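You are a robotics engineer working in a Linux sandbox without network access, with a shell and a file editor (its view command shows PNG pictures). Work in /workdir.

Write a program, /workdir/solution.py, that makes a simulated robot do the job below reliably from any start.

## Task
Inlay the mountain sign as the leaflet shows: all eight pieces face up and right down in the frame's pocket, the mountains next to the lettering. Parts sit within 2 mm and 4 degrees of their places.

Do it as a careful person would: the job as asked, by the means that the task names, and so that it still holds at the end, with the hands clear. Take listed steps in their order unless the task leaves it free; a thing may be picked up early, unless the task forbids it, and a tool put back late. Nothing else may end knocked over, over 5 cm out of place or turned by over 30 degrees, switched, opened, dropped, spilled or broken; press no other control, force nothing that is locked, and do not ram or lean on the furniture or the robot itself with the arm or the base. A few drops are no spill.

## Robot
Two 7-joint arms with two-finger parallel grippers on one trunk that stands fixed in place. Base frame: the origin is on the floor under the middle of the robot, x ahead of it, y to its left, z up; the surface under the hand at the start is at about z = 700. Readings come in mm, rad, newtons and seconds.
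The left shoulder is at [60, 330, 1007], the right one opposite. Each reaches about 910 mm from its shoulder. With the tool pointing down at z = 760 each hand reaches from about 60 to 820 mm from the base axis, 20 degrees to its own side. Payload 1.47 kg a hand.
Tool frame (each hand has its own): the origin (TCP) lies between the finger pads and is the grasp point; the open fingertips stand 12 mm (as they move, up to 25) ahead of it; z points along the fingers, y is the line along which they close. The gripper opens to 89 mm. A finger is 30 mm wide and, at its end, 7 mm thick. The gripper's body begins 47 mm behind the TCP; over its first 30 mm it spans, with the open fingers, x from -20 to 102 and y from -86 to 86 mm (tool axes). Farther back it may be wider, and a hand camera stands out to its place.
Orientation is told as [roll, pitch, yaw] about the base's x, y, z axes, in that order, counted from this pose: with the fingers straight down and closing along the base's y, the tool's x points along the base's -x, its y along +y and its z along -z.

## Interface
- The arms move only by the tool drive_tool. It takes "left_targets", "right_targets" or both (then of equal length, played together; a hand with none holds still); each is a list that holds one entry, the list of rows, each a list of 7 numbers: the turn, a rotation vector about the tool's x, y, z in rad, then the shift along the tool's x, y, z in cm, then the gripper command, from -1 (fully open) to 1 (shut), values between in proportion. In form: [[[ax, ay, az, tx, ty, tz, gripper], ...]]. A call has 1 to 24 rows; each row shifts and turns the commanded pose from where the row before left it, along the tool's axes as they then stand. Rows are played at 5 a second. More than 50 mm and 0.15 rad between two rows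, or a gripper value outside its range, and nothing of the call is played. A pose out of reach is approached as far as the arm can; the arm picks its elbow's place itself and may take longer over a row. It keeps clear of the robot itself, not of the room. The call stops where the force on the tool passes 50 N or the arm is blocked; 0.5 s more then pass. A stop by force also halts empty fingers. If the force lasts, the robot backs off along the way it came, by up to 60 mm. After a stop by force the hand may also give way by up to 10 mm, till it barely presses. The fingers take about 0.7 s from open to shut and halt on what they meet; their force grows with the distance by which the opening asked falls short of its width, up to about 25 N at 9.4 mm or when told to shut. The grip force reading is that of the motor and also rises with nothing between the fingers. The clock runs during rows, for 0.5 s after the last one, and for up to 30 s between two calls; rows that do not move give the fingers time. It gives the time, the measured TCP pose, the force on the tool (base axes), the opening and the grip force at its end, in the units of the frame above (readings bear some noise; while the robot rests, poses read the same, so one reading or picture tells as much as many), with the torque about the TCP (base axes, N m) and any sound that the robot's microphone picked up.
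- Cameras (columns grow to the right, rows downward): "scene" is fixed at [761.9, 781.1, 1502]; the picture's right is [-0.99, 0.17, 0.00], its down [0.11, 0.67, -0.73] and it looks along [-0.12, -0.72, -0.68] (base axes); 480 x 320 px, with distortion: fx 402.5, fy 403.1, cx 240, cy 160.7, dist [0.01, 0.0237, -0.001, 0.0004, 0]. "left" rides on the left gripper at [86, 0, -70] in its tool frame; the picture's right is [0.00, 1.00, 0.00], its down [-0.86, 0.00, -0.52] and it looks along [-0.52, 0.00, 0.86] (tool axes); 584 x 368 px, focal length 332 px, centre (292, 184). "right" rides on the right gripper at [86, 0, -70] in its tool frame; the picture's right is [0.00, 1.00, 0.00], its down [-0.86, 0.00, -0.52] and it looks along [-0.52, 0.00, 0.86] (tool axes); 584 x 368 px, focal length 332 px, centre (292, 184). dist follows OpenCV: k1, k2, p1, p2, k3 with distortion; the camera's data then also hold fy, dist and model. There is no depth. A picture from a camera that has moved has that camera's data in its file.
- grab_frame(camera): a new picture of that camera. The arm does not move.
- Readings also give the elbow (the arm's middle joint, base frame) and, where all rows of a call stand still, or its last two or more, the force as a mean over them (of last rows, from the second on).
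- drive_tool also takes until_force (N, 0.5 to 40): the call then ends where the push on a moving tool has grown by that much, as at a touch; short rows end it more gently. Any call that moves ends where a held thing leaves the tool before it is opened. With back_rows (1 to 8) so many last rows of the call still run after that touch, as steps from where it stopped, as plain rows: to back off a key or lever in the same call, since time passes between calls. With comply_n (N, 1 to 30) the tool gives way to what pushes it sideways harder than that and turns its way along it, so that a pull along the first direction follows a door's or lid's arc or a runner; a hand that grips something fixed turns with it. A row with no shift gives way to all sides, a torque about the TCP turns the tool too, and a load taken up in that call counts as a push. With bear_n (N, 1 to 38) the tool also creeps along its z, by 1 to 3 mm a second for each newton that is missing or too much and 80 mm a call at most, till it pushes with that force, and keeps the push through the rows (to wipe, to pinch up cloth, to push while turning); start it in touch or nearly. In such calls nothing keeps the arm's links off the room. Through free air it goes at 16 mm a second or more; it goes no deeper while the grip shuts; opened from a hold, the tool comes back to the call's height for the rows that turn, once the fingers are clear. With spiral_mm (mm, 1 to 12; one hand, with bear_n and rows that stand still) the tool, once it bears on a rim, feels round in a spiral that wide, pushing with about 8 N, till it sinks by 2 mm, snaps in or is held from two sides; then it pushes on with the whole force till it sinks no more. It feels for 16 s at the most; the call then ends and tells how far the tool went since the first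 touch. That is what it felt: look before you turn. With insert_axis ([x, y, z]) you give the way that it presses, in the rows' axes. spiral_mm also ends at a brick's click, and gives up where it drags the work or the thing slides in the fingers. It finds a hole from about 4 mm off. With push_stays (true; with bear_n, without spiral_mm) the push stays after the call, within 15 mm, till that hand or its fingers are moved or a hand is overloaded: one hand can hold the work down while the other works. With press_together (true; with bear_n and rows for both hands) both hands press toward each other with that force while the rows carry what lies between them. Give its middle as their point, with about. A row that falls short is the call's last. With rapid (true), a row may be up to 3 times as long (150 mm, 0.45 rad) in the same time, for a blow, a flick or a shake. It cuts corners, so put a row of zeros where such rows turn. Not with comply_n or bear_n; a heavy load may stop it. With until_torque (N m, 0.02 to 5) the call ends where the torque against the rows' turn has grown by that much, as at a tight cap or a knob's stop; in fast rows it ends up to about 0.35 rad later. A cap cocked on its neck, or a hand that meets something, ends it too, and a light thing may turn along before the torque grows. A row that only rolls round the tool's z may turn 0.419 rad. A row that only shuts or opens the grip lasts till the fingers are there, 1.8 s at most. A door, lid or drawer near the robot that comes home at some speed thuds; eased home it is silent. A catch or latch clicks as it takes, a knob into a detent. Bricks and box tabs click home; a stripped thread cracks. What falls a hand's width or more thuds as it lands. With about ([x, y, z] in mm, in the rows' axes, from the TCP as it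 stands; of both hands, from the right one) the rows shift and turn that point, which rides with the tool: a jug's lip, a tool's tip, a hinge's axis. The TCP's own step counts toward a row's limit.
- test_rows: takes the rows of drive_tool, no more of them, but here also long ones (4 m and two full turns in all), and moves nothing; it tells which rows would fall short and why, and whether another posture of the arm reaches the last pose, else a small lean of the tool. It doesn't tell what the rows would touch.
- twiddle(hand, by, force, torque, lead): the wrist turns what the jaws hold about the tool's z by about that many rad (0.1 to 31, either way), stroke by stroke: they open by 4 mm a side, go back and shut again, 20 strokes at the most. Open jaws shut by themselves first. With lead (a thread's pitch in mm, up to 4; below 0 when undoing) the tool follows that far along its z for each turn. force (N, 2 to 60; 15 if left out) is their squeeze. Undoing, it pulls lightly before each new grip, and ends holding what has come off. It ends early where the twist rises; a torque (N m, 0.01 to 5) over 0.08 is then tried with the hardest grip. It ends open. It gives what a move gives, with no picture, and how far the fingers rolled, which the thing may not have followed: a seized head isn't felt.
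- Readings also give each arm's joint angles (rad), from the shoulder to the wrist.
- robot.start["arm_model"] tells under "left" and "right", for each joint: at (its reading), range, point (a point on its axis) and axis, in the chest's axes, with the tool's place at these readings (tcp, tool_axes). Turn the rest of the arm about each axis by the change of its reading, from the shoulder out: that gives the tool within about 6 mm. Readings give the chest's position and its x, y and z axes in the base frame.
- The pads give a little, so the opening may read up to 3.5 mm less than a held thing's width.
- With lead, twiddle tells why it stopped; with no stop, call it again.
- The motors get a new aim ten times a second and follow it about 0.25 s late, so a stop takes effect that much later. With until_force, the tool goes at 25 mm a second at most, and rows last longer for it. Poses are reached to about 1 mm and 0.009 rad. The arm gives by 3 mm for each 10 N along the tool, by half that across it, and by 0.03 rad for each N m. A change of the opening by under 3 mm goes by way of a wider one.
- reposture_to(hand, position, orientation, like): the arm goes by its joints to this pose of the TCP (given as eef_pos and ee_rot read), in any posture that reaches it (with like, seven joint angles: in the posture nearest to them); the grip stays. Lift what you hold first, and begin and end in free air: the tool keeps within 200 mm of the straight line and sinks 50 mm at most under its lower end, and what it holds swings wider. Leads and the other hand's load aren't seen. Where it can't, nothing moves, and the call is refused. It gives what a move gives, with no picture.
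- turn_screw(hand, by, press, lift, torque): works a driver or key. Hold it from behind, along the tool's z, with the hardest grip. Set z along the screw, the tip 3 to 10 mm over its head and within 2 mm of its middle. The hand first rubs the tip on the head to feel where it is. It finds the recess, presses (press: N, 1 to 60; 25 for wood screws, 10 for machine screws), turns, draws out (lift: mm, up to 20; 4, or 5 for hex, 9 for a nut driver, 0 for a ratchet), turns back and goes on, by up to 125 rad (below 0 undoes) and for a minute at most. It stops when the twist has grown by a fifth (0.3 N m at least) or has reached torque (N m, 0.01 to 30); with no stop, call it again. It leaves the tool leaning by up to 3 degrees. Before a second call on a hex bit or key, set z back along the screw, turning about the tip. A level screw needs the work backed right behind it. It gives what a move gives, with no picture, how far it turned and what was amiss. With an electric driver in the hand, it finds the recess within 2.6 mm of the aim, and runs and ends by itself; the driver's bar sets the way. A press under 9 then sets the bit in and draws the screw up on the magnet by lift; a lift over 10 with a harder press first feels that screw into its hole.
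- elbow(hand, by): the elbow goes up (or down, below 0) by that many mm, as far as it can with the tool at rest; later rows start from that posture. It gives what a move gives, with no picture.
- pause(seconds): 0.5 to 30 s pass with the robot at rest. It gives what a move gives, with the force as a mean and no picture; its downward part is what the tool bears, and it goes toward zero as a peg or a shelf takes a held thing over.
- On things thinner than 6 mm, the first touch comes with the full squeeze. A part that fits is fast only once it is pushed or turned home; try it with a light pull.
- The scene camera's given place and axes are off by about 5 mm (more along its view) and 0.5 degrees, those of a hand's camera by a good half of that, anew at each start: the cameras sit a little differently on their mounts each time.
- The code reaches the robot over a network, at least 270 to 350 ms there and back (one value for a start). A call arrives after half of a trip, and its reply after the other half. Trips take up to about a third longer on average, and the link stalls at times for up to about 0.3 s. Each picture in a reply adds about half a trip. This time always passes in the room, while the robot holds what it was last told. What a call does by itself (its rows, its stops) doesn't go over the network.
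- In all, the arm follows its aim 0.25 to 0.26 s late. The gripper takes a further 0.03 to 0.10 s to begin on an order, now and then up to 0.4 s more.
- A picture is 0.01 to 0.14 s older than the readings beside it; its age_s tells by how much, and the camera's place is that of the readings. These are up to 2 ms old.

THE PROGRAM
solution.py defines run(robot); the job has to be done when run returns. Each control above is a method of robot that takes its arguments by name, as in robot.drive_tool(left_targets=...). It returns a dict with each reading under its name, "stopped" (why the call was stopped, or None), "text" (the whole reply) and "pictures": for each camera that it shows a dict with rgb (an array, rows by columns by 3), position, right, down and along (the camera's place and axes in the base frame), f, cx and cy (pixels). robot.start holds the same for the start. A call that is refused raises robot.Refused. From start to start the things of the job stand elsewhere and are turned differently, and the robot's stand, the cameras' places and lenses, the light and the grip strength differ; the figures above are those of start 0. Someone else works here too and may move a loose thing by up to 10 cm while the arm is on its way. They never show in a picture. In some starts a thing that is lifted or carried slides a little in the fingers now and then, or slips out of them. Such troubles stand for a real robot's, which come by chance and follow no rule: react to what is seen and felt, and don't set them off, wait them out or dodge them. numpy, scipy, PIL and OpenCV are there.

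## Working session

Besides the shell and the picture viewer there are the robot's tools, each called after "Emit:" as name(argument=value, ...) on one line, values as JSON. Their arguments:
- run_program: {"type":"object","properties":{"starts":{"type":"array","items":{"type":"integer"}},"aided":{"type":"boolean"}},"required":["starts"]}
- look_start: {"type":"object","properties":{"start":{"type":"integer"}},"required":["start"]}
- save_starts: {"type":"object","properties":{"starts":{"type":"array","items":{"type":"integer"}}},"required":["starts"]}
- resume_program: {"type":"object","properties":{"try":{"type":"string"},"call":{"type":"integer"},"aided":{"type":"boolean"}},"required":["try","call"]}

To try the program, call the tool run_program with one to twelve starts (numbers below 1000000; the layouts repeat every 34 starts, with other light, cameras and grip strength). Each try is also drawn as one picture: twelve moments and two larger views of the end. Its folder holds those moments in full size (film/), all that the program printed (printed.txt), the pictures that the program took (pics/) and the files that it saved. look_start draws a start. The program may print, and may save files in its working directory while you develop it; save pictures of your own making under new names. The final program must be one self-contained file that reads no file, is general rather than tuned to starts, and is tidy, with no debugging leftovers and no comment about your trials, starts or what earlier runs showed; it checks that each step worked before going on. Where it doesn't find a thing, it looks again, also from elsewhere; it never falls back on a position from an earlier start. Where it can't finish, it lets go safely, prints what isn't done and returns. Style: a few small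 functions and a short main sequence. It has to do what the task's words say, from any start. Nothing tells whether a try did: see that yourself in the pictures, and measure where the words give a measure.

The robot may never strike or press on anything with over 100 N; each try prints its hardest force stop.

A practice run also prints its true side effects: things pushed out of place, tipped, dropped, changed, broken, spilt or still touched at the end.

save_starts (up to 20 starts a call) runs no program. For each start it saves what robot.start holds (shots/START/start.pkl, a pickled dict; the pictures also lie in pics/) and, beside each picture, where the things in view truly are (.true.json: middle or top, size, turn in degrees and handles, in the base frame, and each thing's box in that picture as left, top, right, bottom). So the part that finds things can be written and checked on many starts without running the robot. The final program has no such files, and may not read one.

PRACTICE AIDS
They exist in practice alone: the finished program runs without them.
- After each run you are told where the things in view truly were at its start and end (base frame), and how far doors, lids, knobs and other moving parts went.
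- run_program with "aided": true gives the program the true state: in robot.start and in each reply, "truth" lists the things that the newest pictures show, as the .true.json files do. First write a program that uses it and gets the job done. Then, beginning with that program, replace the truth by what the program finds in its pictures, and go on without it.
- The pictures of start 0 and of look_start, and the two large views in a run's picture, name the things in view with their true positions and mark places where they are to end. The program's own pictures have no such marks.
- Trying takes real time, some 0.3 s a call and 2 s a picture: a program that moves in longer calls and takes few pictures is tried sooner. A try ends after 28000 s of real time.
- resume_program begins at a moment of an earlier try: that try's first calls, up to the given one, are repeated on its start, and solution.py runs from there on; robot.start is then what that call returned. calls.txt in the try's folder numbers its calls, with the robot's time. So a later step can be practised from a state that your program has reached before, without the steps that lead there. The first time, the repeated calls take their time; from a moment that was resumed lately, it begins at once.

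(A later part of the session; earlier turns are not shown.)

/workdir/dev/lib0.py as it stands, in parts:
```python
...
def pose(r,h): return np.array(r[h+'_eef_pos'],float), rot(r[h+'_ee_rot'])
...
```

```bash
cd /workdir; cat > dev/truth.py <<'E'
import json,pickle,numpy as np
def ident(t):
    n=t['name'].split()[0]; L=int(t['size'][1])
    return {('brown',73):'M1',('red',74):'M2',('brown',66):'M3',('red',66):'M4',('blue',72):'S1',('blue',75):'S4',('maple',160):'F'}.get((n,L), 'S23' if n=='blue' else None)
def truth(i):
    ts=[t for t in json.load(open(f'/workdir/shots/{i}/pics/000_scene.true.json'))['things'] if ident(t)]
    o={};k=0
    for t in ts:
        n=ident(t)
        if n=='S23': n=['S2','S3'][k];k+=1
        o[n]=(t['centre'][0],t['centre'][1],np.radians(t['yaw']))
    return o
def load(i): return pickle.load(open(f'/workdir/shots/{i}/start.pkl','rb'))
E
cat > dev/col.py <<'E'
import sys; sys.path.insert(0,'dev')
from truth import *; from lib0 import *
import cv2
np.set_printoptions(precision=2,suppress=True,linewidth=200)
S={}
for i in range(24):
    s=load(i);T=truth(i)
    for c in ('left','right'):
        p=s['pictures'][c];A=np.array([p['right'],p['down'],p['along']]).T;im=p['rgb'].astype(float)
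        if i<4:
            q,R=pose(s,c);print(c,R.T@(p['position']-q),(R.T@A).ravel()*1000)
        mx=im.max(2);sat=(mx-im.min(2))/(mx+1);m=(sat<.2)&(mx>np.percentile(mx,70));w=np.median(im[m],0)
        S.setdefault('white',[]).append([*w,np.log(w[0]/w[1]),np.log(w[1]/w[2])])
        for n,(x,y,a) in T.items():
            u=(np.array([x,y,722 if n[0]=='M' else 716])-p['position'])@A;u=u[:2]/u[2]*332+[292,184]
            if 5<u[0]<578 and 5<u[1]<225:
                v=np.median(im[int(u[1])-2:int(u[1])+3,int(u[0])-2:int(u[0])+3].reshape(-1,3),0)/w
                S.setdefault(n,[]).append([*v,np.log(v[0]/v[1]),np.log(v[1]/v[2])])
for n,v in S.items(): print(n,len(v),np.percentile(v,3,0),np.median(v,0),np.percentile(v,97,0))
SH={'L':np.array([60,330,1007.]),'R':np.array([60,-330,1007.])}
def wd(tip,z,h):
    d=tip-z*271.5-SH[h];a=d@z;return np.hypot(a,np.sqrt(d@d-a*a)-76)
def need(x,y,a,h,lim):
    for t in sorted(range(-60,61,3),key=abs):
        v=np.array([-np.sin(a),np.cos(a),0]);z=v*np.sin(np.radians(t))-[0,0,np.cos(np.radians(t))]
        if wd(np.array([x,y,722.]),z,h)<lim: return t
    return 99
for i in range(24):
    T=truth(i);o=[]
    x,y,a=T['F'];u=np.array([np.cos(a),np.sin(a)]);v=np.array([-u[1],u[0]])
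    for n,pt in (('sM1',(-60,-25)),('sS1',(-60,48)),('sS2',(-20,48))):
        q=np.array([x,y])+pt[0]*u+pt[1]*v;o.append(f"{n} {need(*q,a,'L',630):3}/{need(*q,a,'R',630):3}")
    for n in ('M2','M4','S2','S3'): o.append(f"{n} {need(*T[n],'L',635):3}/{need(*T[n],'R',635):3}")
    x,y,a=T['M4'];o.append(f"M4slant {need(x,y,a+np.radians(48),'L',640):3}/{need(x,y,a+np.radians(48),'R',640):3}  M4end {need(x,y,a+np.pi/2,'R',640)}  radial {need(x,y,np.arctan2(y+330,x-60)-np.pi/2,'R',640)}")
    print(i,' | '.join(o))
E
python3 dev/col.py
```

```text
left [ 87.    0.9 -69.4] [  -0.1 -855.9 -517.1 1000.     0.7   -1.3    1.5 -517.1  855.9]
right [ 86.9  -0.2 -70.2] [   0.  -855.9 -517.1 1000.     0.7   -1.3    1.4 -517.1  855.9]
left [ 87.5  -0.5 -69.9] [  -0.1 -855.3 -518.1 1000.    -0.5    0.7   -0.9 -518.1  855.3]
right [ 86.3  -1.2 -70.5] [   0.2 -855.7 -517.5 1000.     0.1    0.2   -0.1 -517.5  855.7]
left [ 87.6   0.1 -69.5] [  -0.2 -856.8 -515.7 1000.    -0.4    0.1   -0.4 -515.7  856.8]
right [ 87.3  -0.7 -70.2] [  -0.6 -856.7 -515.9 1000.    -0.4   -0.5    0.3 -515.9  856.7]
left [ 84.86   0.57 -69.57] [   0.1  -856.04 -517.09 1000.      0.19   -0.14    0.3  -517.09  856.04]
right [ 86.1   1.1 -70.2] [   1.  -855.9 -517.  1000.     1.5   -0.5    1.3 -517.   855.9]
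white 48 [135.82 138.28 140.82  -0.06  -0.05] [167.5  174.5  173.    -0.02   0.  ] [211.   219.   224.77   0.04   0.05]
F 38 [0.99 0.88 0.73 0.07 0.11] [1.12 1.   0.84 0.12 0.16] [1.26 1.13 0.98 0.13 0.2 ]
S1 25 [ 0.48  0.72  0.92 -0.42 -0.3 ] [ 0.53  0.76  0.99 -0.38 -0.26] [ 0.57  0.82  1.05 -0.35 -0.23]
M2 32 [0.7  0.29 0.22 0.69 0.11] [0.8  0.34 0.25 0.88 0.28] [0.87 0.41 0.38 0.93 0.34]
M3 38 [0.55 0.39 0.27 0.33 0.19] [0.64 0.44 0.34 0.37 0.26] [0.69 0.49 0.39 0.4  0.33]
S4 40 [ 0.43  0.63  0.85 -0.42 -0.31] [ 0.53  0.78  1.01 -0.38 -0.26] [ 0.6   0.84  1.07 -0.34 -0.24]
M1 22 [0.34 0.25 0.19 0.23 0.14] [0.41 0.29 0.24 0.32 0.21] [0.48 0.36 0.32 0.38 0.3 ]
S3 12 [ 0.43  0.67  0.9  -0.46 -0.31] [ 0.5   0.74  0.98 -0.4  -0.28] [ 0.53  0.78  1.05 -0.36 -0.25]
S2 8 [ 0.47  0.69  0.91 -0.42 -0.28] [ 0.5   0.76  0.99 -0.39 -0.27] [ 0.59  0.81  1.02 -0.31 -0.24]
M4 2 [0.58 0.24 0.17 0.77 0.22] [0.58 0.25 0.19 0.84 0.27] [0.59 0.27 0.21 0.9  0.32]
0 sM1   0/  0 | sS1   9/  0 | sS2   9/  0 | M2   0/  0 | M4  33/ 99 | S2   0/ 99 | S3   0/  0 | M4slant  36/ 12  M4end 15  radial 12
1 sM1  21/  0 | sS1  57/  0 | sS2  48/  0 | M2   0/  0 | M4  99/ 45 | S2   0/ 15 | S3  21/  0 | M4slant  99/ 12  M4end 12  radial 12
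2 sM1   6/  0 | sS1  24/  0 | sS2  21/  0 | M2   0/  0 | M4  99/ 99 | S2   0/ 99 | S3   6/  0 | M4slant  99/ 21  M4end 24  radial 21
3 sM1   0/  0 | sS1  15/  0 | sS2  15/  0 | M2   0/ -3 | M4  33/ 99 | S2   0/ 99 | S3   0/ 99 | M4slant  24/ 30  M4end 21  radial 21
4 sM1   6/  0 | sS1  24/  0 | sS2  18/  0 | M2   0/ 99 | M4  39/ 99 | S2   0/ 99 | S3   0/ 99 | M4slant  42/ 27  M4end 27  radial 24
5 sM1   0/  0 | sS1   3/  3 | sS2   0/  0 | M2   0/ 99 | M4  36/ 99 | S2   0/ 99 | S3   0/ 99 | M4slant  33/ 45  M4end 45  radial 39
6 sM1   3/  0 | sS1  21/  0 | sS2  18/  0 | M2   0/  0 | M4  99/ 99 | S2   0/ 99 | S3   3/ 18 | M4slant  99/ 24  M4end 21  radial 21
7 sM1   0/  0 | sS1  12/  0 | sS2  12/  0 | M2   0/-15 | M4  18/ 99 | S2   0/ 99 | S3   0/ 99 | M4slant  21/ 21  M4end 27  radial 21
8 sM1   0/ 99 | sS1   0/ 99 | sS2   0/ 99 | M2   0/ 99 | M4   0/ 99 | S2   0/ 99 | S3   0/ 99 | M4slant   0/ 99  M4end 99  radial 99
9 sM1   0/  0 | sS1   9/  9 | sS2   6/  0 | M2   0/ 99 | M4  15/ 99 | S2   0/ 99 | S3   0/ 99 | M4slant  27/ 30  M4end 99  radial 30
10 sM1   0/ 99 | sS1   0/ 99 | sS2   0/ 99 | M2   0/ 99 | M4   3/ 99 | S2   0/ 99 | S3   0/ 99 | M4slant   3/ 99  M4end 99  radial 99
11 sM1  12/  0 | sS1  33/  9 | sS2  30/  0 | M2   0/ 99 | M4  42/ 99 | S2   0/ 99 | S3   9/ 24 | M4slant  48/ 21  M4end 24  radial 21
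12 sM1   6/  0 | sS1  24/  0 | sS2  24/  0 | M2   0/  0 | M4  99/ 24 | S2   0/ 99 | S3  24/  9 | M4slant  99/ 18  M4end 99  radial 18
13 sM1  12/  0 | sS1  30/  6 | sS2  27/  0 | M2   0/ 99 | M4  30/ 99 | S2   0/ 99 | S3   0/ 99 | M4slant  48/ 24  M4end 36  radial 24
14 sM1   0/  0 | sS1  15/  0 | sS2  12/  0 | M2   0/  0 | M4  12/ 99 | S2   0/ 99 | S3   0/  6 | M4slant  12/  9  M4end 6  radial 6
15 sM1   0/  0 | sS1   6/  0 | sS2   6/  0 | M2   0/  0 | M4  12/ 18 | S2   0/ 99 | S3   0/ 99 | M4slant  15/  6  M4end 6  radial 6
16 sM1  12/  0 | sS1  30/  0 | sS2  27/  0 | M2   0/  0 | M4  45/ 33 | S2   0/ 99 | S3   0/  6 | M4slant  99/ 15  M4end 15  radial 15
17 sM1   3/  0 | sS1  21/  0 | sS2  21/  0 | M2   0/  0 | M4  99/ 99 | S2   0/ 99 | S3  15/ 99 | M4slant  99/ 39  M4end 33  radial 33
18 sM1   0/  0 | sS1  15/ 15 | sS2  15/  3 | M2   0/ 99 | M4  27/ 99 | S2   0/ 99 | S3   3/ 99 | M4slant  54/ 33  M4end 99  radial 33
19 sM1   0/  0 | sS1   9/  0 | sS2   6/  0 | M2   0/  0 | M4  24/ 21 | S2   0/ 99 | S3   3/  6 | M4slant  27/  9  M4end 9  radial 9
20 sM1   3/  0 | sS1  21/  0 | sS2  18/  0 | M2   0/  0 | M4  33/ 24 | S2   0/ 99 | S3   0/ 99 | M4slant  99/ 15  M4end 27  radial 15
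21 sM1   0/ 39 | sS1   0/ 99 | sS2   0/ 33 | M2   0/ 99 | M4   0/ 99 | S2   0/ 99 | S3   0/ 99 | M4slant   0/ 45  M4end 99  radial 45
22 sM1   0/  9 | sS1  15/ 27 | sS2  12/  0 | M2   0/ 99 | M4  36/ 99 | S2   0/ 99 | S3   6/ 99 | M4slant  24/ 57  M4end 36  radial 36
23 sM1   0/  0 | sS1   3/  0 | sS2   3/  0 | M2   0/  0 | M4   6/  6 | S2   0/ 99 | S3   0/  3 | M4slant   6/  3  M4end 3  radial 3
```

```bash
cd /workdir; mkdir -p src; cat > src/a_model.py <<'E'
"""Inlay the mountain sign: four mountains, then four sky pieces, left to right.

Lengths are in mm, angles in rad, poses are 4 x 4 matrices. A thing's own axes are those
of the finished sign: x along the lettering, y toward the sky, z up from its underside.
"""
import itertools

import cv2
import numpy as np
from scipy.ndimage import map_coordinates
from scipy.spatial import cKDTree
from scipy.spatial.transform import Rotation

TABLE = 700.0
RIM, FLOOR = 21.0, 13.0             # heights of the frame's face and of its pocket's floor
POCKET = (-80.3, -43.3, 80.3, 62.3)
RIDGE = (32, 74, 46, 66, 30)        # the skyline over the pocket's lower edge, strip by strip
STRIP, PICTURE, KERF = 40.0, 105.0, 0.15


class Trouble(Exception):
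    """A step did not work out."""


# ---------------------------------------------------------------- poses and shapes

def shift(x=0.0, y=0.0, z=0.0):
    pose = np.eye(4)
    pose[:3, 3] = x, y, z
    return pose


def turn(x=0.0, y=0.0, z=0.0):
    pose = np.eye(4)
    pose[:3, :3] = cv2.Rodrigues(np.array([x, y, z], float))[0]
    return pose


def twist(six):
    return shift(*six[:3]) @ turn(*six[3:])


def inverse(pose):
    return np.linalg.inv(pose)


def apply(pose, points):
    return points @ pose[:3, :3].T + pose[:3, 3]


def rotvec(pose):
    return Rotation.from_matrix(pose[:3, :3]).as_rotvec()


def unit(v):
    return v / (np.linalg.norm(v, axis=-1, keepdims=True) + 1e-12)


def heading(pose):
    return np.arctan2(pose[1, 0], pose[0, 0])


def slant(pose):
    """Angle between a thing's z axis and the vertical."""
    return np.arccos(np.clip(pose[2, 2], -1, 1))


def apart(a, b):
    """Distance and angle between two poses."""
    between = inverse(a) @ b
    return np.linalg.norm(between[:3, 3]), np.linalg.norm(rotvec(between))


def rectangle(x0, y0, x1, y1):
    return np.array([(x0, y0), (x1, y0), (x1, y1), (x0, y1)], float)


def at_height(outline, z):
    return np.c_[outline, np.full(len(outline), z)]


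def sides(outline):
    """Start, end and outward normal of each side of a counter-clockwise outline."""
    ends = np.roll(outline, -1, axis=0)
    return list(zip(outline, ends, unit((ends - outline)[:, ::-1] * [1, -1])))


def inset(outline, by):
    normals = np.array([n for _, _, n in sides(outline)])
    before = np.roll(normals, 1, axis=0)
    return outline - by * (normals + before) / (1 + (normals * before).sum(1))[:, None]


class Thing:
    """An upright prism of one colour, with the pose at which it was last seen."""

    def __init__(self, name, colour, outline, height, rounding=0.0):
        self.name, self.colour, self.outline, self.height = name, colour, outline, height
        self.rounding = rounding
        self.corners = np.r_[at_height(outline, 0), at_height(outline, height)]
        self.pose = None
        self.edges = []                     # start, end and the normals of the two faces
        core, up = sides(inset(outline, rounding)), np.array([0, 0, 1.0])
        for (a, b, n), (_, _, before) in zip(core, core[-1:] + core[:-1]):
            low, high = at_height([a, b], rounding), at_height([a, b], height - rounding)
            n, before = np.r_[n, 0], np.r_[before, 0]
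            self.edges += [(*high, up, n), (*low, -up, n), (low[0], high[0], before, n)]
        self.creases = [] if rounding else self.edges


class Frame(Thing):
    def __init__(self):
        super().__init__("frame", "maple", rectangle(-98, -80, 98, 80), RIM, rounding=1.5)
        up = np.array([0, 0, 1.0])
        self.creases = [(*at_height([a, b], RIM), up, -np.r_[n, 0])
                        for a, b, n in sides(rectangle(*POCKET))]


class Piece(Thing):
    def __init__(self, strip, sky):
        left, right = RIDGE[strip:strip + 2]
        if sky:
            shape = [(0, left), (STRIP, right), (STRIP, PICTURE), (0, PICTURE)]
        else:
            shape = [(0, 0), (STRIP, 0), (STRIP, right), (0, left)]
        shape = inset(np.array(shape, float), KERF) + [strip * STRIP - 80, -43]
        moments = cv2.moments(shape.astype(np.float32))
        middle = np.array([moments["m10"], moments["m01"]]) / moments["m00"]
        colour = "blue" if sky else ("brown", "red")[strip % 2]
        name = f"{colour} {'sky' if sky else 'mountain'} piece {strip + 1}"
        super().__init__(name, colour, shape - middle, 18.0 if sky else 24.0)
        self.strip, self.sky = strip, sky
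        self.slot = shift(*middle, FLOOR)   # its place in the frame
        self.inlaid = False


E
cat > src/b_vision.py <<'E'
# ---------------------------------------------------------------- seeing

def camera_pose(picture):
    pose = shift(*picture["position"])
    axes = np.array([picture["right"], picture["down"], picture["along"]]).T
    pose[:3, :3] = Rotation.from_matrix(axes).as_matrix()
    return pose


def table_white(rgb):
    """The colour of the bright, neutral part of a picture."""
    top = rgb.max(2).astype(float)
    neutral = top - rgb.min(2) < 0.2 * top
    return np.median(rgb[neutral & (top >= np.percentile(top[neutral], 60))], axis=0)


def colour_masks(rgb, white):
    r, g, b = np.moveaxis((cv2.GaussianBlur(rgb, (0, 0), 0.7) + 3) / white, 2, 0)
    warm, yellow, bright = np.log(r / g), np.log(g / b), np.maximum(r, b)
    masks = {
        "blue": ((warm + yellow < -0.36) & (bright > 0.2)) | ((yellow > 0.65) & (warm < 0.4)),
        "red": warm > 0.56,
        "brown": (warm - 0.6 * yellow > 0.09) & (warm > 0.16) & (warm < 0.56) & (bright < 0.9),
        "maple": (warm + yellow > 0.15) & (yellow > 0.06) & (yellow < 0.45)
                 & (warm - 0.6 * yellow < 0.09) & (bright > 0.4),
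    }
    return {name: mask.astype(np.float32) for name, mask in masks.items()}


def sample(image, pixels):
    return map_coordinates(image, [pixels[..., 1], pixels[..., 0]], order=1, mode="nearest")


class View:
    """A picture from a hand camera, with the pose that the hand had."""

    def __init__(self, arm, picture):
        self.arm = arm
        self.rgb = picture["rgb"].astype(np.float32)
        self.hand = camera_pose(picture) @ inverse(arm.given_mount)
        self.focal = picture["f"]
        self.centre = np.array([picture["cx"], picture["cy"]]) - 0.5
        self.size = np.array(self.rgb.shape[1::-1])
        self.masks = colour_masks(self.rgb, arm.white)

    @property
    def camera(self):
        return self.hand @ self.arm.mount

    def pixels(self, seen):
        """Pixels of points given in the camera's axes."""
        return seen[:, :2] / np.maximum(seen[:, 2:], 5) * self.focal + self.centre

    def project(self, pose, points):
        return self.pixels(apply(inverse(self.camera) @ pose, points))

    def rays(self, pixels):
        return np.c_[(pixels - self.centre) / self.focal, np.ones(len(pixels))]

    def point_at(self, pixel, z):
        """Where a pixel's ray comes down to a height, or None."""
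        camera = self.camera
        ray = camera[:3, :3] @ self.rays(np.array([pixel]))[0]
        return camera[:3, 3] + ray * (z - camera[2, 3]) / ray[2] if ray[2] < -0.2 else None

    def contains(self, pixels, margin=0):
        return ((pixels >= margin) & (pixels <= self.size - 1 - margin)).all(axis=-1)


def edge_points(thing, pose, view, creases):
    """Points on a thing's visible edges, their directions and the normals away from its colour."""
    eye = (inverse(pose) @ view.camera)[:3, 3]
    found = []
    for edges, is_crease in ((thing.edges, False), (thing.creases if creases else [], True)):
        for a, b, one, other in edges:
            sight = unit(eye - (a + b) / 2)
            facing = np.array([one @ sight, other @ sight])
            if facing.max() < 0.05:
                continue
            if is_crease and not thing.rounding and facing.min() < 0.12:
                continue
            if not is_crease and facing.min() > 0:
                continue
            along = unit(b - a)
            out = unit(np.cross(along, sight))
            out *= np.sign(out @ (one + other if facing.min() <= 0 else other))
            length = np.linalg.norm(np.diff(view.project(pose, np.array([a, b])), axis=0))
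            steps = np.linspace(0, 1, int(np.clip(length / 8, 2, 24)) + 2)[1:-1, None]
            points = a + steps * (b - a) + (0 if is_crease else thing.rounding) * out
            found += [(p, along, out, [is_crease] * 3) for p in points]
    points, along, out, crease = np.moveaxis(np.array(found, float).reshape(-1, 4, 3), 1, 0)
    return points, along, out, crease[:, 0] > 0


def match_edges(thing, pose, view, reach):
    """Look across each edge for its place in the picture: by colour if far, by contrast if near.

    Returns the matched points, their pixels and normals, and how many points were looked for.
    """
    near = reach < 4
    points, along, out, crease = edge_points(thing, pose, view, near)
    pixels = view.project(pose, points)
    tangent = unit(view.project(pose, points + along) - pixels)
    normal = tangent[:, ::-1] * [1, -1]
    normal *= np.sign(((view.project(pose, points + out) - pixels) * normal).sum(1))[:, None]
    offsets = np.arange(-reach - 3, reach + 3.1, 0.5)
    grid = (pixels[:, None, None] + offsets[:, None, None] * normal[:, None, None]
            + np.arange(-3, 4, 1.5)[:, None] * tangent[:, None, None])
    own = sample(view.masks[thing.colour], grid).mean(2)
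    inside, outside, offsets = own[:, 1:-11], own[:, 11:-1], offsets[6:-6]
    if near:
        rgb = np.stack([sample(view.rgb[..., c], grid).mean(2) for c in range(3)], axis=-1)
        strength = np.linalg.norm(rgb[:, 7:-5] - rgb[:, 5:-7], axis=-1) / 5
    else:
        strength = own[:, 3:-9] - own[:, 9:-3] + inside - outside
    index = np.arange(len(points))
    best = (strength * (1 - 0.3 * (offsets / reach) ** 2)).argmax(1).clip(1, len(offsets) - 2)
    low, peak, high = (strength[index, best + k] for k in (-1, 0, 1))
    fine = (0.5 * (low - high) / np.minimum(low - 2 * peak + high, -1e-6)).clip(-1, 1)
    good = (peak > 1) & (inside[index, best] > 0.5) & view.contains(pixels, 5)
    matched = pixels + normal * (offsets[best] + 0.5 * fine)[:, None]
    return points[good], matched[good], normal[good], len(points)


def solve(residuals, spread, scale):
    """Robust Gauss-Newton steps from zero, held back by the spread expected of each unknown."""
    x, stiffness = np.zeros(len(spread)), np.diag(1 / np.square(spread))
    for softness in (4, 2, 1, 1):
        now = residuals(x)
        slope = np.array([residuals(x + 1e-4 * e) - now for e in np.eye(len(x))]).T / 1e-4
        weight = 1 / (1 + (now / (scale * softness)) ** 2) ** 2 / (4 * scale) ** 2
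        x -= np.linalg.solve((slope.T * weight) @ slope + stiffness,
                             (slope.T * weight) @ now + stiffness @ x)
    return x


FLAT = np.array([30, 30, 1e-3, 1e-5, 1e-5, 0.5])       # spreads: may only slide and turn
LEVEL = np.array([30, 30, 3, 1e-5, 1e-5, 0.5])         # may also lie higher or lower
FREE = np.array([30, 30, 20, 0.4, 0.4, 0.5])


def fit(thing, pose, views, spread=FLAT, reaches=(12, 6, 3, 2), mount=False):
    """Fit a thing's edges to the views, with the camera's mount too if asked.

    Returns the pose and the share of the edge points that lie on an edge in the pictures.
    """
    if mount:
        spread = np.r_[spread, 4, 4, 4, 0.01, 0.01, 0.01]
    for reach in reaches:
        matches = [match_edges(thing, pose, view, reach) for view in views]
        to_camera = [inverse(view.camera) @ pose for view in views]

        def residuals(x):
            moved, remount = twist(x[:6]), inverse(twist(x[6:])) if mount else np.eye(4)
            return np.concatenate([
                ((view.pixels(apply(remount @ seen @ moved, points)) - pixels) * normal).sum(1)
                for view, seen, (points, pixels, normal, _) in zip(views, to_camera, matches)])

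        x = solve(residuals, spread, reach / 4)
        pose = pose @ twist(x[:6])
        if mount:
            views[0].arm.mount = views[0].arm.mount @ twist(x[6:])
    return pose, (np.abs(residuals(x)) < 0.8).sum() / max(1, sum(m[3] for m in matches))


def stencil(thing, pose, view):
    """Weights that add up a colour mask to 1 where the thing lies so, and their corner pixel."""
    hull = cv2.convexHull(view.project(pose, thing.corners).astype(np.float32))[:, 0]
    border = max(2, int(0.1 * np.sqrt(cv2.contourArea(hull))))
    corner = np.floor(hull.min(0)).astype(int) - border
    body = np.zeros((np.ceil(hull.max(0)).astype(int) - corner + border + 1)[::-1], np.uint8)
    cv2.fillConvexPoly(body, np.round((hull - corner) * 8).astype(np.int32), 1, shift=3)
    ring = cv2.dilate(body, np.ones((2 * border + 1,) * 2, np.uint8)) - body
    if isinstance(thing, Frame):
        pocket = view.project(pose, at_height(rectangle(*POCKET), RIM))
        cv2.fillConvexPoly(body, np.round(pocket - corner).astype(np.int32), 0)
    return (body / body.sum() - ring / ring.sum()).astype(np.float32), corner


def window(image, corner, size):
    """A part of an image, filled up with zeros beyond its borders."""
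    move = np.array([[1, 0, -corner[0]], [0, 1, -corner[1]]], float)
    return cv2.warpAffine(image, move, tuple(int(n) for n in size), flags=cv2.INTER_NEAREST)


def likeness(thing, pose, view):
    """How well the patch of the thing's colour has its outline: 1 at best."""
    middle = apply(inverse(view.camera) @ pose, np.zeros((1, 3)))
    if middle[0, 2] < 60 or not view.contains(view.pixels(middle))[0]:
        return 0.0
    weights, corner = stencil(thing, pose, view)
    return float((window(view.masks[thing.colour], corner, weights.shape[::-1]) * weights).sum())


def candidates(thing, view, z=TABLE):
    """Rough poses of a thing lying flat, the best few for each patch of its colour."""
    mask = view.masks[thing.colour]
    patches = cv2.morphologyEx(mask, cv2.MORPH_OPEN, np.ones((5, 5), np.uint8)).astype(np.uint8)
    _, _, stats, middles = cv2.connectedComponentsWithStats(patches)
    for (x, y, w, h, area), middle in zip(stats[1:], middles[1:]):
        spot = view.point_at(middle, z + thing.height / 2)
        if spot is None or np.hypot(*spot[:2]) > 1100:
            continue
        place = shift(spot[0], spot[1], z)
        expected = (stencil(thing, place, view)[0] > 0).sum()
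        if not 0.4 * expected < area < 5 * expected:
            continue
        found = []
        for yaw in np.radians(np.arange(0, 360, 10)):
            weights, corner = stencil(thing, place @ turn(z=yaw), view)
            slack = np.array([w, h]) // 2
            scores = cv2.matchTemplate(window(mask, corner - slack, weights.shape[::-1] + 2 * slack),
                                       weights, cv2.TM_CCORR)
            _, score, _, where = cv2.minMaxLoc(scores)
            spot = view.point_at(middle + where - slack, z + thing.height / 2)
            if spot is not None and score > 0.45:
                found.append((score, shift(spot[0], spot[1], z) @ turn(z=yaw)))
        kept = []
        for _, pose in sorted(found, key=lambda f: -f[0]):
            if len(kept) < 3 and all(apart(pose, k)[0] > 20 or apart(pose, k)[1] > 0.5 for k in kept):
                kept.append(pose)
        yield from kept


def lettering(pose, view):
    """Share of dark paint on the strip of the frame's face where the lettering belongs."""
    grid = np.mgrid[-70:70:1.0, -70:-53:1.0].reshape(2, -1).T
    pixels = view.project(pose, at_height(grid, RIM))
    grey = sample(view.rgb[..., 1], pixels[view.contains(pixels)])
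    return float((grey < 0.7 * np.percentile(grey, 80)).sum() / len(grid)) if len(grey) else 0.0


def sightings(thing, views):
    """Fitted poses at which the views may show a thing, each with its quality, the best first."""
    found = []
    for view in views:
        for pose in candidates(thing, view):
            if any(apart(pose, p)[0] < 8 and apart(pose, p)[1] < 0.2 for _, p in found):
                continue
            pose, _ = fit(thing, pose, [view], reaches=(12, 6))
            shown = sorted(views, key=lambda v: -likeness(thing, pose, v))[:3]
            pose, support = fit(thing, pose, shown, reaches=(6, 3, 2))
            quality = (support + np.mean([likeness(thing, pose, v) for v in shown])) / 2
            if isinstance(thing, Frame) and max(lettering(pose, v) for v in shown) < 0.08:
                continue
            found.append((quality, pose))
    return sorted(found, key=lambda f: -f[0])


def stereo(first, others):
    """Points on whatever has texture, in the first camera's axes, from a sweep over depths."""
    def blur(image):
        return cv2.blur(image, (7, 7))

    lens = np.array([[first.focal, 0, first.centre[0]], [0, first.focal, first.centre[1]], [0, 0, 1]])
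    grey, *greys = (cv2.GaussianBlur(v.rgb.mean(2), (0, 0), 0.8) - 100 for v in [first, *others])
    mean = blur(grey)
    contrast = np.sqrt(np.maximum(blur(grey * grey) - mean ** 2, 1))
    nearness = np.linspace(1 / 900, 1 / 130, 130)
    scores = np.ones((len(nearness), *grey.shape), np.float32)
    for view, image in zip(others, greys):
        between = inverse(view.camera) @ first.camera
        for k, near in enumerate(nearness):
            warp = lens @ (between[:3, :3] + np.outer(between[:3, 3], [0, 0, near])) @ inverse(lens)
            seen = cv2.warpPerspective(image, warp, grey.shape[::-1],
                                       flags=cv2.INTER_LINEAR | cv2.WARP_INVERSE_MAP)
            level = blur(seen)
            spread = np.sqrt(np.maximum(blur(seen * seen) - level ** 2, 1))
            agreement = (2 * (blur(seen * grey) - level * mean)
                         / (spread ** 2 + contrast ** 2 + 0.3 * (level - mean) ** 2))
            scores[k] = np.minimum(scores[k], agreement)
    edge = np.hypot(cv2.Sobel(grey, -1, 1, 0), cv2.Sobel(grey, -1, 0, 1)) / 8
    rows, columns = np.nonzero((scores.max(0) > 0.85) & (contrast > 4) & (edge > 0.2 * contrast))
    scores, index = scores[:, rows, columns], np.arange(len(rows))
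    best = scores.argmax(0).clip(1, len(nearness) - 2)
    low, peak, high = (scores[best + k, index] for k in (-1, 0, 1))
    rival = np.where(np.abs(np.arange(len(nearness))[:, None] - best) > 3, scores, -1).max(0)
    fine = (0.5 * (low - high) / np.minimum(low - 2 * peak + high, -1e-6)).clip(-1, 1)
    depth = 1 / (nearness[best] + fine * (nearness[1] - nearness[0]))
    points = (first.rays(np.c_[columns, rows]) * depth[:, None])[peak - rival > 0.1]
    return points[cKDTree(points).query_ball_point(points, 10, return_length=True) >= 10]


E
cat > dev/t_vis.py <<'E'
import sys,time; sys.path.insert(0,'/workdir/dev')
from truth import *
exec(open('/workdir/src/a_model.py').read()+open('/workdir/src/b_vision.py').read())
class A: pass
def mkarm(s,c):
    a=A();p=shift(*s[c+'_eef_pos']);p[:3,:3]=Rotation.from_euler('xyz',s[c+'_ee_rot']).as_matrix()@np.diag([-1,1,-1.])
    a.given_mount=inverse(p)@camera_pose(s['pictures'][c]);a.mount=a.given_mount;a.white=table_white(s['pictures'][c]['rgb']);return a
things={'F':Frame()}
for k in range(4): things[f'M{k+1}']=Piece(k,False)
for k in range(4): things[f'S{k+1}']=Piece(k,True)
def centre(t,pose): return apply(pose,np.r_[(t.outline.min(0)+t.outline.max(0))/2,0][None])[0]
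if __name__=='__main__':
  for i in range(int(sys.argv[1]),int(sys.argv[2])):
    s=load(i);T=truth(i);V=[View(mkarm(s,c),s['pictures'][c]) for c in ('left','right')]
    o=[];t0=time.time()
    for n,t in things.items():
        f=sorted([x for v in V for x in sightings(t,[v])],key=lambda f:-f[0])
        def ok(p): return np.hypot(*(centre(t,p)[:2]-T[n][:2]))<12 and abs((heading(p)-T[n][2]+np.pi)%(2*np.pi)-np.pi)<.15
        g=[q for q,p in f if ok(p)];b=[q for q,p in f if not ok(p)]
        o.append(f"{n} {max(g+[0]):.2f}/{max(b+[0]):.2f}")
    print(i,' '.join(o),round(time.time()-t0,1))
E
python3 dev/t_vis.py 0 24
```

```text
0 F 0.83/0.78 M1 0.00/0.72 M2 0.82/0.57 M3 0.84/0.57 M4 0.60/0.70 S1 0.68/0.70 S2 0.92/0.67 S3 0.94/0.75 S4 0.97/0.64 1.9
1 F 0.97/0.87 M1 0.46/0.64 M2 0.71/0.55 M3 0.74/0.69 M4 0.69/0.61 S1 0.00/0.73 S2 0.82/0.69 S3 0.95/0.75 S4 0.95/0.60 3.4
2 F 0.93/0.88 M1 0.84/0.61 M2 0.66/0.52 M3 0.83/0.77 M4 0.62/0.63 S1 0.00/0.66 S2 0.87/0.70 S3 0.87/0.69 S4 0.94/0.60 3.2
3 F 0.93/0.49 M1 0.55/0.60 M2 0.74/0.56 M3 0.67/0.64 M4 0.00/0.69 S1 0.00/0.68 S2 0.83/0.64 S3 0.91/0.69 S4 0.95/0.62 2.5
4 F 0.91/0.80 M1 0.73/0.74 M2 0.67/0.53 M3 0.81/0.66 M4 0.66/0.74 S1 0.70/0.67 S2 0.81/0.76 S3 0.91/0.77 S4 0.93/0.59 2.9
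5 F 0.90/0.81 M1 0.72/0.70 M2 0.75/0.54 M3 0.79/0.71 M4 0.68/0.63 S1 0.83/0.67 S2 0.89/0.67 S3 0.83/0.73 S4 0.94/0.66 3.0
6 F 0.76/0.71 M1 0.86/0.75 M2 0.81/0.62 M3 0.89/0.83 M4 0.00/0.73 S1 0.86/0.70 S2 0.95/0.73 S3 0.93/0.69 S4 0.96/0.67 3.3
7 F 0.68/0.63 M1 0.80/0.67 M2 0.74/0.56 M3 0.76/0.75 M4 0.78/0.67 S1 0.85/0.68 S2 0.84/0.73 S3 0.85/0.76 S4 0.95/0.70 3.0
8 F 0.85/0.81 M1 0.78/0.76 M2 0.67/0.53 M3 0.80/0.67 M4 0.71/0.57 S1 0.84/0.74 S2 0.93/0.68 S3 0.93/0.71 S4 0.94/0.59 3.4
9 F 0.88/0.81 M1 0.83/0.72 M2 0.84/0.62 M3 0.84/0.74 M4 0.73/0.76 S1 0.87/0.68 S2 0.85/0.81 S3 0.90/0.75 S4 0.85/0.68 3.6
10 F 0.69/0.61 M1 0.75/0.68 M2 0.75/0.62 M3 0.83/0.77 M4 0.59/0.66 S1 0.90/0.66 S2 0.87/0.68 S3 0.89/0.76 S4 0.90/0.62 3.3
11 F 0.80/0.75 M1 0.65/0.71 M2 0.79/0.57 M3 0.85/0.69 M4 0.00/0.71 S1 0.89/0.70 S2 0.90/0.73 S3 0.91/0.74 S4 0.93/0.61 2.7
12 F 0.67/0.64 M1 0.69/0.71 M2 0.79/0.63 M3 0.83/0.70 M4 0.71/0.70 S1 0.90/0.72 S2 0.88/0.84 S3 0.94/0.73 S4 0.95/0.71 2.9
13 F 0.64/0.61 M1 0.00/0.37 M2 0.77/0.56 M3 0.00/0.34 M4 0.52/0.71 S1 0.00/0.70 S2 0.88/0.65 S3 0.84/0.62 S4 0.87/0.60 2.1
14 F 0.82/0.74 M1 0.55/0.71 M2 0.84/0.61 M3 0.86/0.68 M4 0.74/0.76 S1 0.00/0.85 S2 0.94/0.67 S3 0.91/0.67 S4 0.95/0.59 3.5
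15 F 0.89/0.80 M1 0.73/0.72 M2 0.83/0.61 M3 0.84/0.70 M4 0.77/0.66 S1 0.81/0.70 S2 0.92/0.78 S3 0.94/0.81 S4 0.94/0.80 3.5
16 F 0.79/0.77 M1 0.84/0.70 M2 0.79/0.66 M3 0.84/0.78 M4 0.72/0.67 S1 0.84/0.72 S2 0.94/0.66 S3 0.91/0.72 S4 0.95/0.70 3.4
17 F 0.93/0.87 M1 0.88/0.71 M2 0.84/0.59 M3 0.86/0.83 M4 0.68/0.74 S1 0.86/0.63 S2 0.83/0.69 S3 0.00/0.69 S4 0.94/0.63 4.0
18 F 0.87/0.78 M1 0.70/0.70 M2 0.86/0.78 M3 0.85/0.72 M4 0.79/0.76 S1 0.90/0.72 S2 0.00/0.94 S3 0.93/0.75 S4 0.93/0.82 3.0
19 F 0.69/0.63 M1 0.80/0.50 M2 0.84/0.57 M3 0.33/0.74 M4 0.73/0.72 S1 0.00/0.68 S2 0.87/0.71 S3 0.94/0.65 S4 0.86/0.67 2.6
20 F 0.63/0.68 M1 0.90/0.63 M2 0.84/0.65 M3 0.76/0.77 M4 0.86/0.86 S1 0.83/0.74 S2 0.87/0.70 S3 0.93/0.84 S4 0.98/0.82 4.3
21 F 0.87/0.77 M1 0.78/0.40 M2 0.00/0.50 M3 0.00/0.72 M4 0.81/0.45 S1 0.00/0.68 S2 0.00/0.58 S3 0.84/0.58 S4 0.00/0.54 1.9
22 F 0.77/0.74 M1 0.00/0.66 M2 0.82/0.58 M3 0.81/0.70 M4 0.57/0.69 S1 0.67/0.75 S2 0.84/0.71 S3 0.91/0.71 S4 0.94/0.64 2.4
23 F 0.85/0.74 M1 0.00/0.63 M2 0.76/0.60 M3 0.74/0.56 M4 0.69/0.59 S1 0.00/0.67 S2 0.95/0.62 S3 0.93/0.64 S4 0.87/0.72 2.0
```

```bash
cd /workdir; cat > dev/draw.py <<'E'
def maskim(v):
    m=v.masks;o=v.rgb*0.25
    for k,c in (('maple',(200,200,100)),('blue',(0,100,255)),('red',(255,0,0)),('brown',(0,200,0))): o[m[k]>0]=c
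    return o.astype(np.uint8)
def overlay(v,items,s=2,base=None):
    im=cv2.resize((v.rgb if base is None else base).astype(np.uint8),None,fx=s,fy=s,interpolation=cv2.INTER_CUBIC)
    for t,p,c in items:
        pts,_,_,_=edge_points(t,p,v,True)
        for u in v.project(p,pts):
            if v.contains(u): cv2.circle(im,tuple(np.round((u+.5)*s-.5).astype(int)),1,c,-1)
    return im
E
cat > dev/t2.py <<'E'
from t_vis import *
exec(open('/workdir/dev/draw.py').read())
rows=[]
for i,c in ((20,'right'),(18,'left'),(1,'left')):
    s=load(i);v=View(mkarm(s,c),s['pictures'][c]);it=[]
    for n,t in things.items():
        f=sightings(t,[v])
        if f: it.append((t,f[0][1],(0,255,0)));print(i,n,[(round(q,2),round(likeness(t,p,v),2))+((round(lettering(p,v),2),) if n=='F' else ()) for q,p in f[:3]])
    rows.append(np.hstack([cv2.resize(overlay(v,it),None,fx=.7,fy=.7,interpolation=cv2.INTER_AREA),cv2.resize(maskim(v),None,fx=1.4,fy=1.4)]))
cv2.imwrite('/workdir/dev/a.png',np.vstack(rows)[...,::-1])
E
cd dev; python3 t2.py | sed 's/np.float64//g'
```

```text
20 F [((0.66), 0.92, 0.19), ((0.63), 0.92, 0.29), ((0.43), 0.57, 0.2)]
20 M1 [((0.9), 0.85), ((0.63), 0.76), ((0.49), 0.61)]
20 M2 [((0.75), 0.79), ((0.51), 0.63), ((0.5), 0.67)]
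20 M3 [((0.77), 0.82), ((0.76), 0.8), ((0.58), 0.74)]
20 M4 [((0.86), 0.77), ((0.7), 0.77), ((0.62), 0.8)]
20 S1 [((0.83), 0.85), ((0.71), 0.78), ((0.55), 0.62)]
20 S2 [((0.81), 0.85), ((0.67), 0.69), ((0.62), 0.59)]
20 S3 [((0.84), 0.74), ((0.78), 0.8), ((0.65), 0.62)]
20 S4 [((0.76), 0.89), ((0.64), 0.66), ((0.64), 0.67)]
18 F [((0.54), 0.65, 0.3), ((0.49), 0.69, 0.15), ((0.46), 0.63, 0.67)]
18 M1 [((0.7), 0.79), ((0.55), 0.74), ((0.49), 0.68)]
18 M2 [((0.86), 0.85), ((0.57), 0.72), ((0.46), 0.65)]
18 M3 [((0.81), 0.88), ((0.66), 0.83), ((0.64), 0.83)]
18 M4 [((0.76), 0.71), ((0.52), 0.67), ((0.45), 0.64)]
18 S1 [((0.72), 0.8), ((0.7), 0.67), ((0.68), 0.79)]
18 S2 [((0.82), 0.92), ((0.82), 0.69), ((0.66), 0.71)]
18 S3 [((0.93), 0.9), ((0.93), 0.9), ((0.65), 0.73)]
18 S4 [((0.93), 0.93), ((0.82), 0.75), ((0.57), 0.54)]
1 F [((0.59), 0.71, 0.18), ((0.48), 0.64, 0.21)]
1 M1 [((0.64), 0.77), ((0.58), 0.72), ((0.43), 0.65)]
1 M2 [((0.71), 0.76), ((0.64), 0.76), ((0.52), 0.66)]
1 M3 [((0.74), 0.82), ((0.69), 0.79), ((0.65), 0.79)]
1 M4 [((0.61), 0.66), ((0.53), 0.59), ((0.45), 0.66)]
1 S1 [((0.56), 0.73), ((0.54), 0.69), ((0.54), 0.65)]
1 S2 [((0.82), 0.85), ((0.55), 0.74), ((0.53), 0.66)]
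1 S3 [((0.63), 0.7), ((0.6), 0.67), ((0.56), 0.73)]
1 S4 [((0.86), 0.87), ((0.6), 0.69), ((0.55), 0.65)]
```

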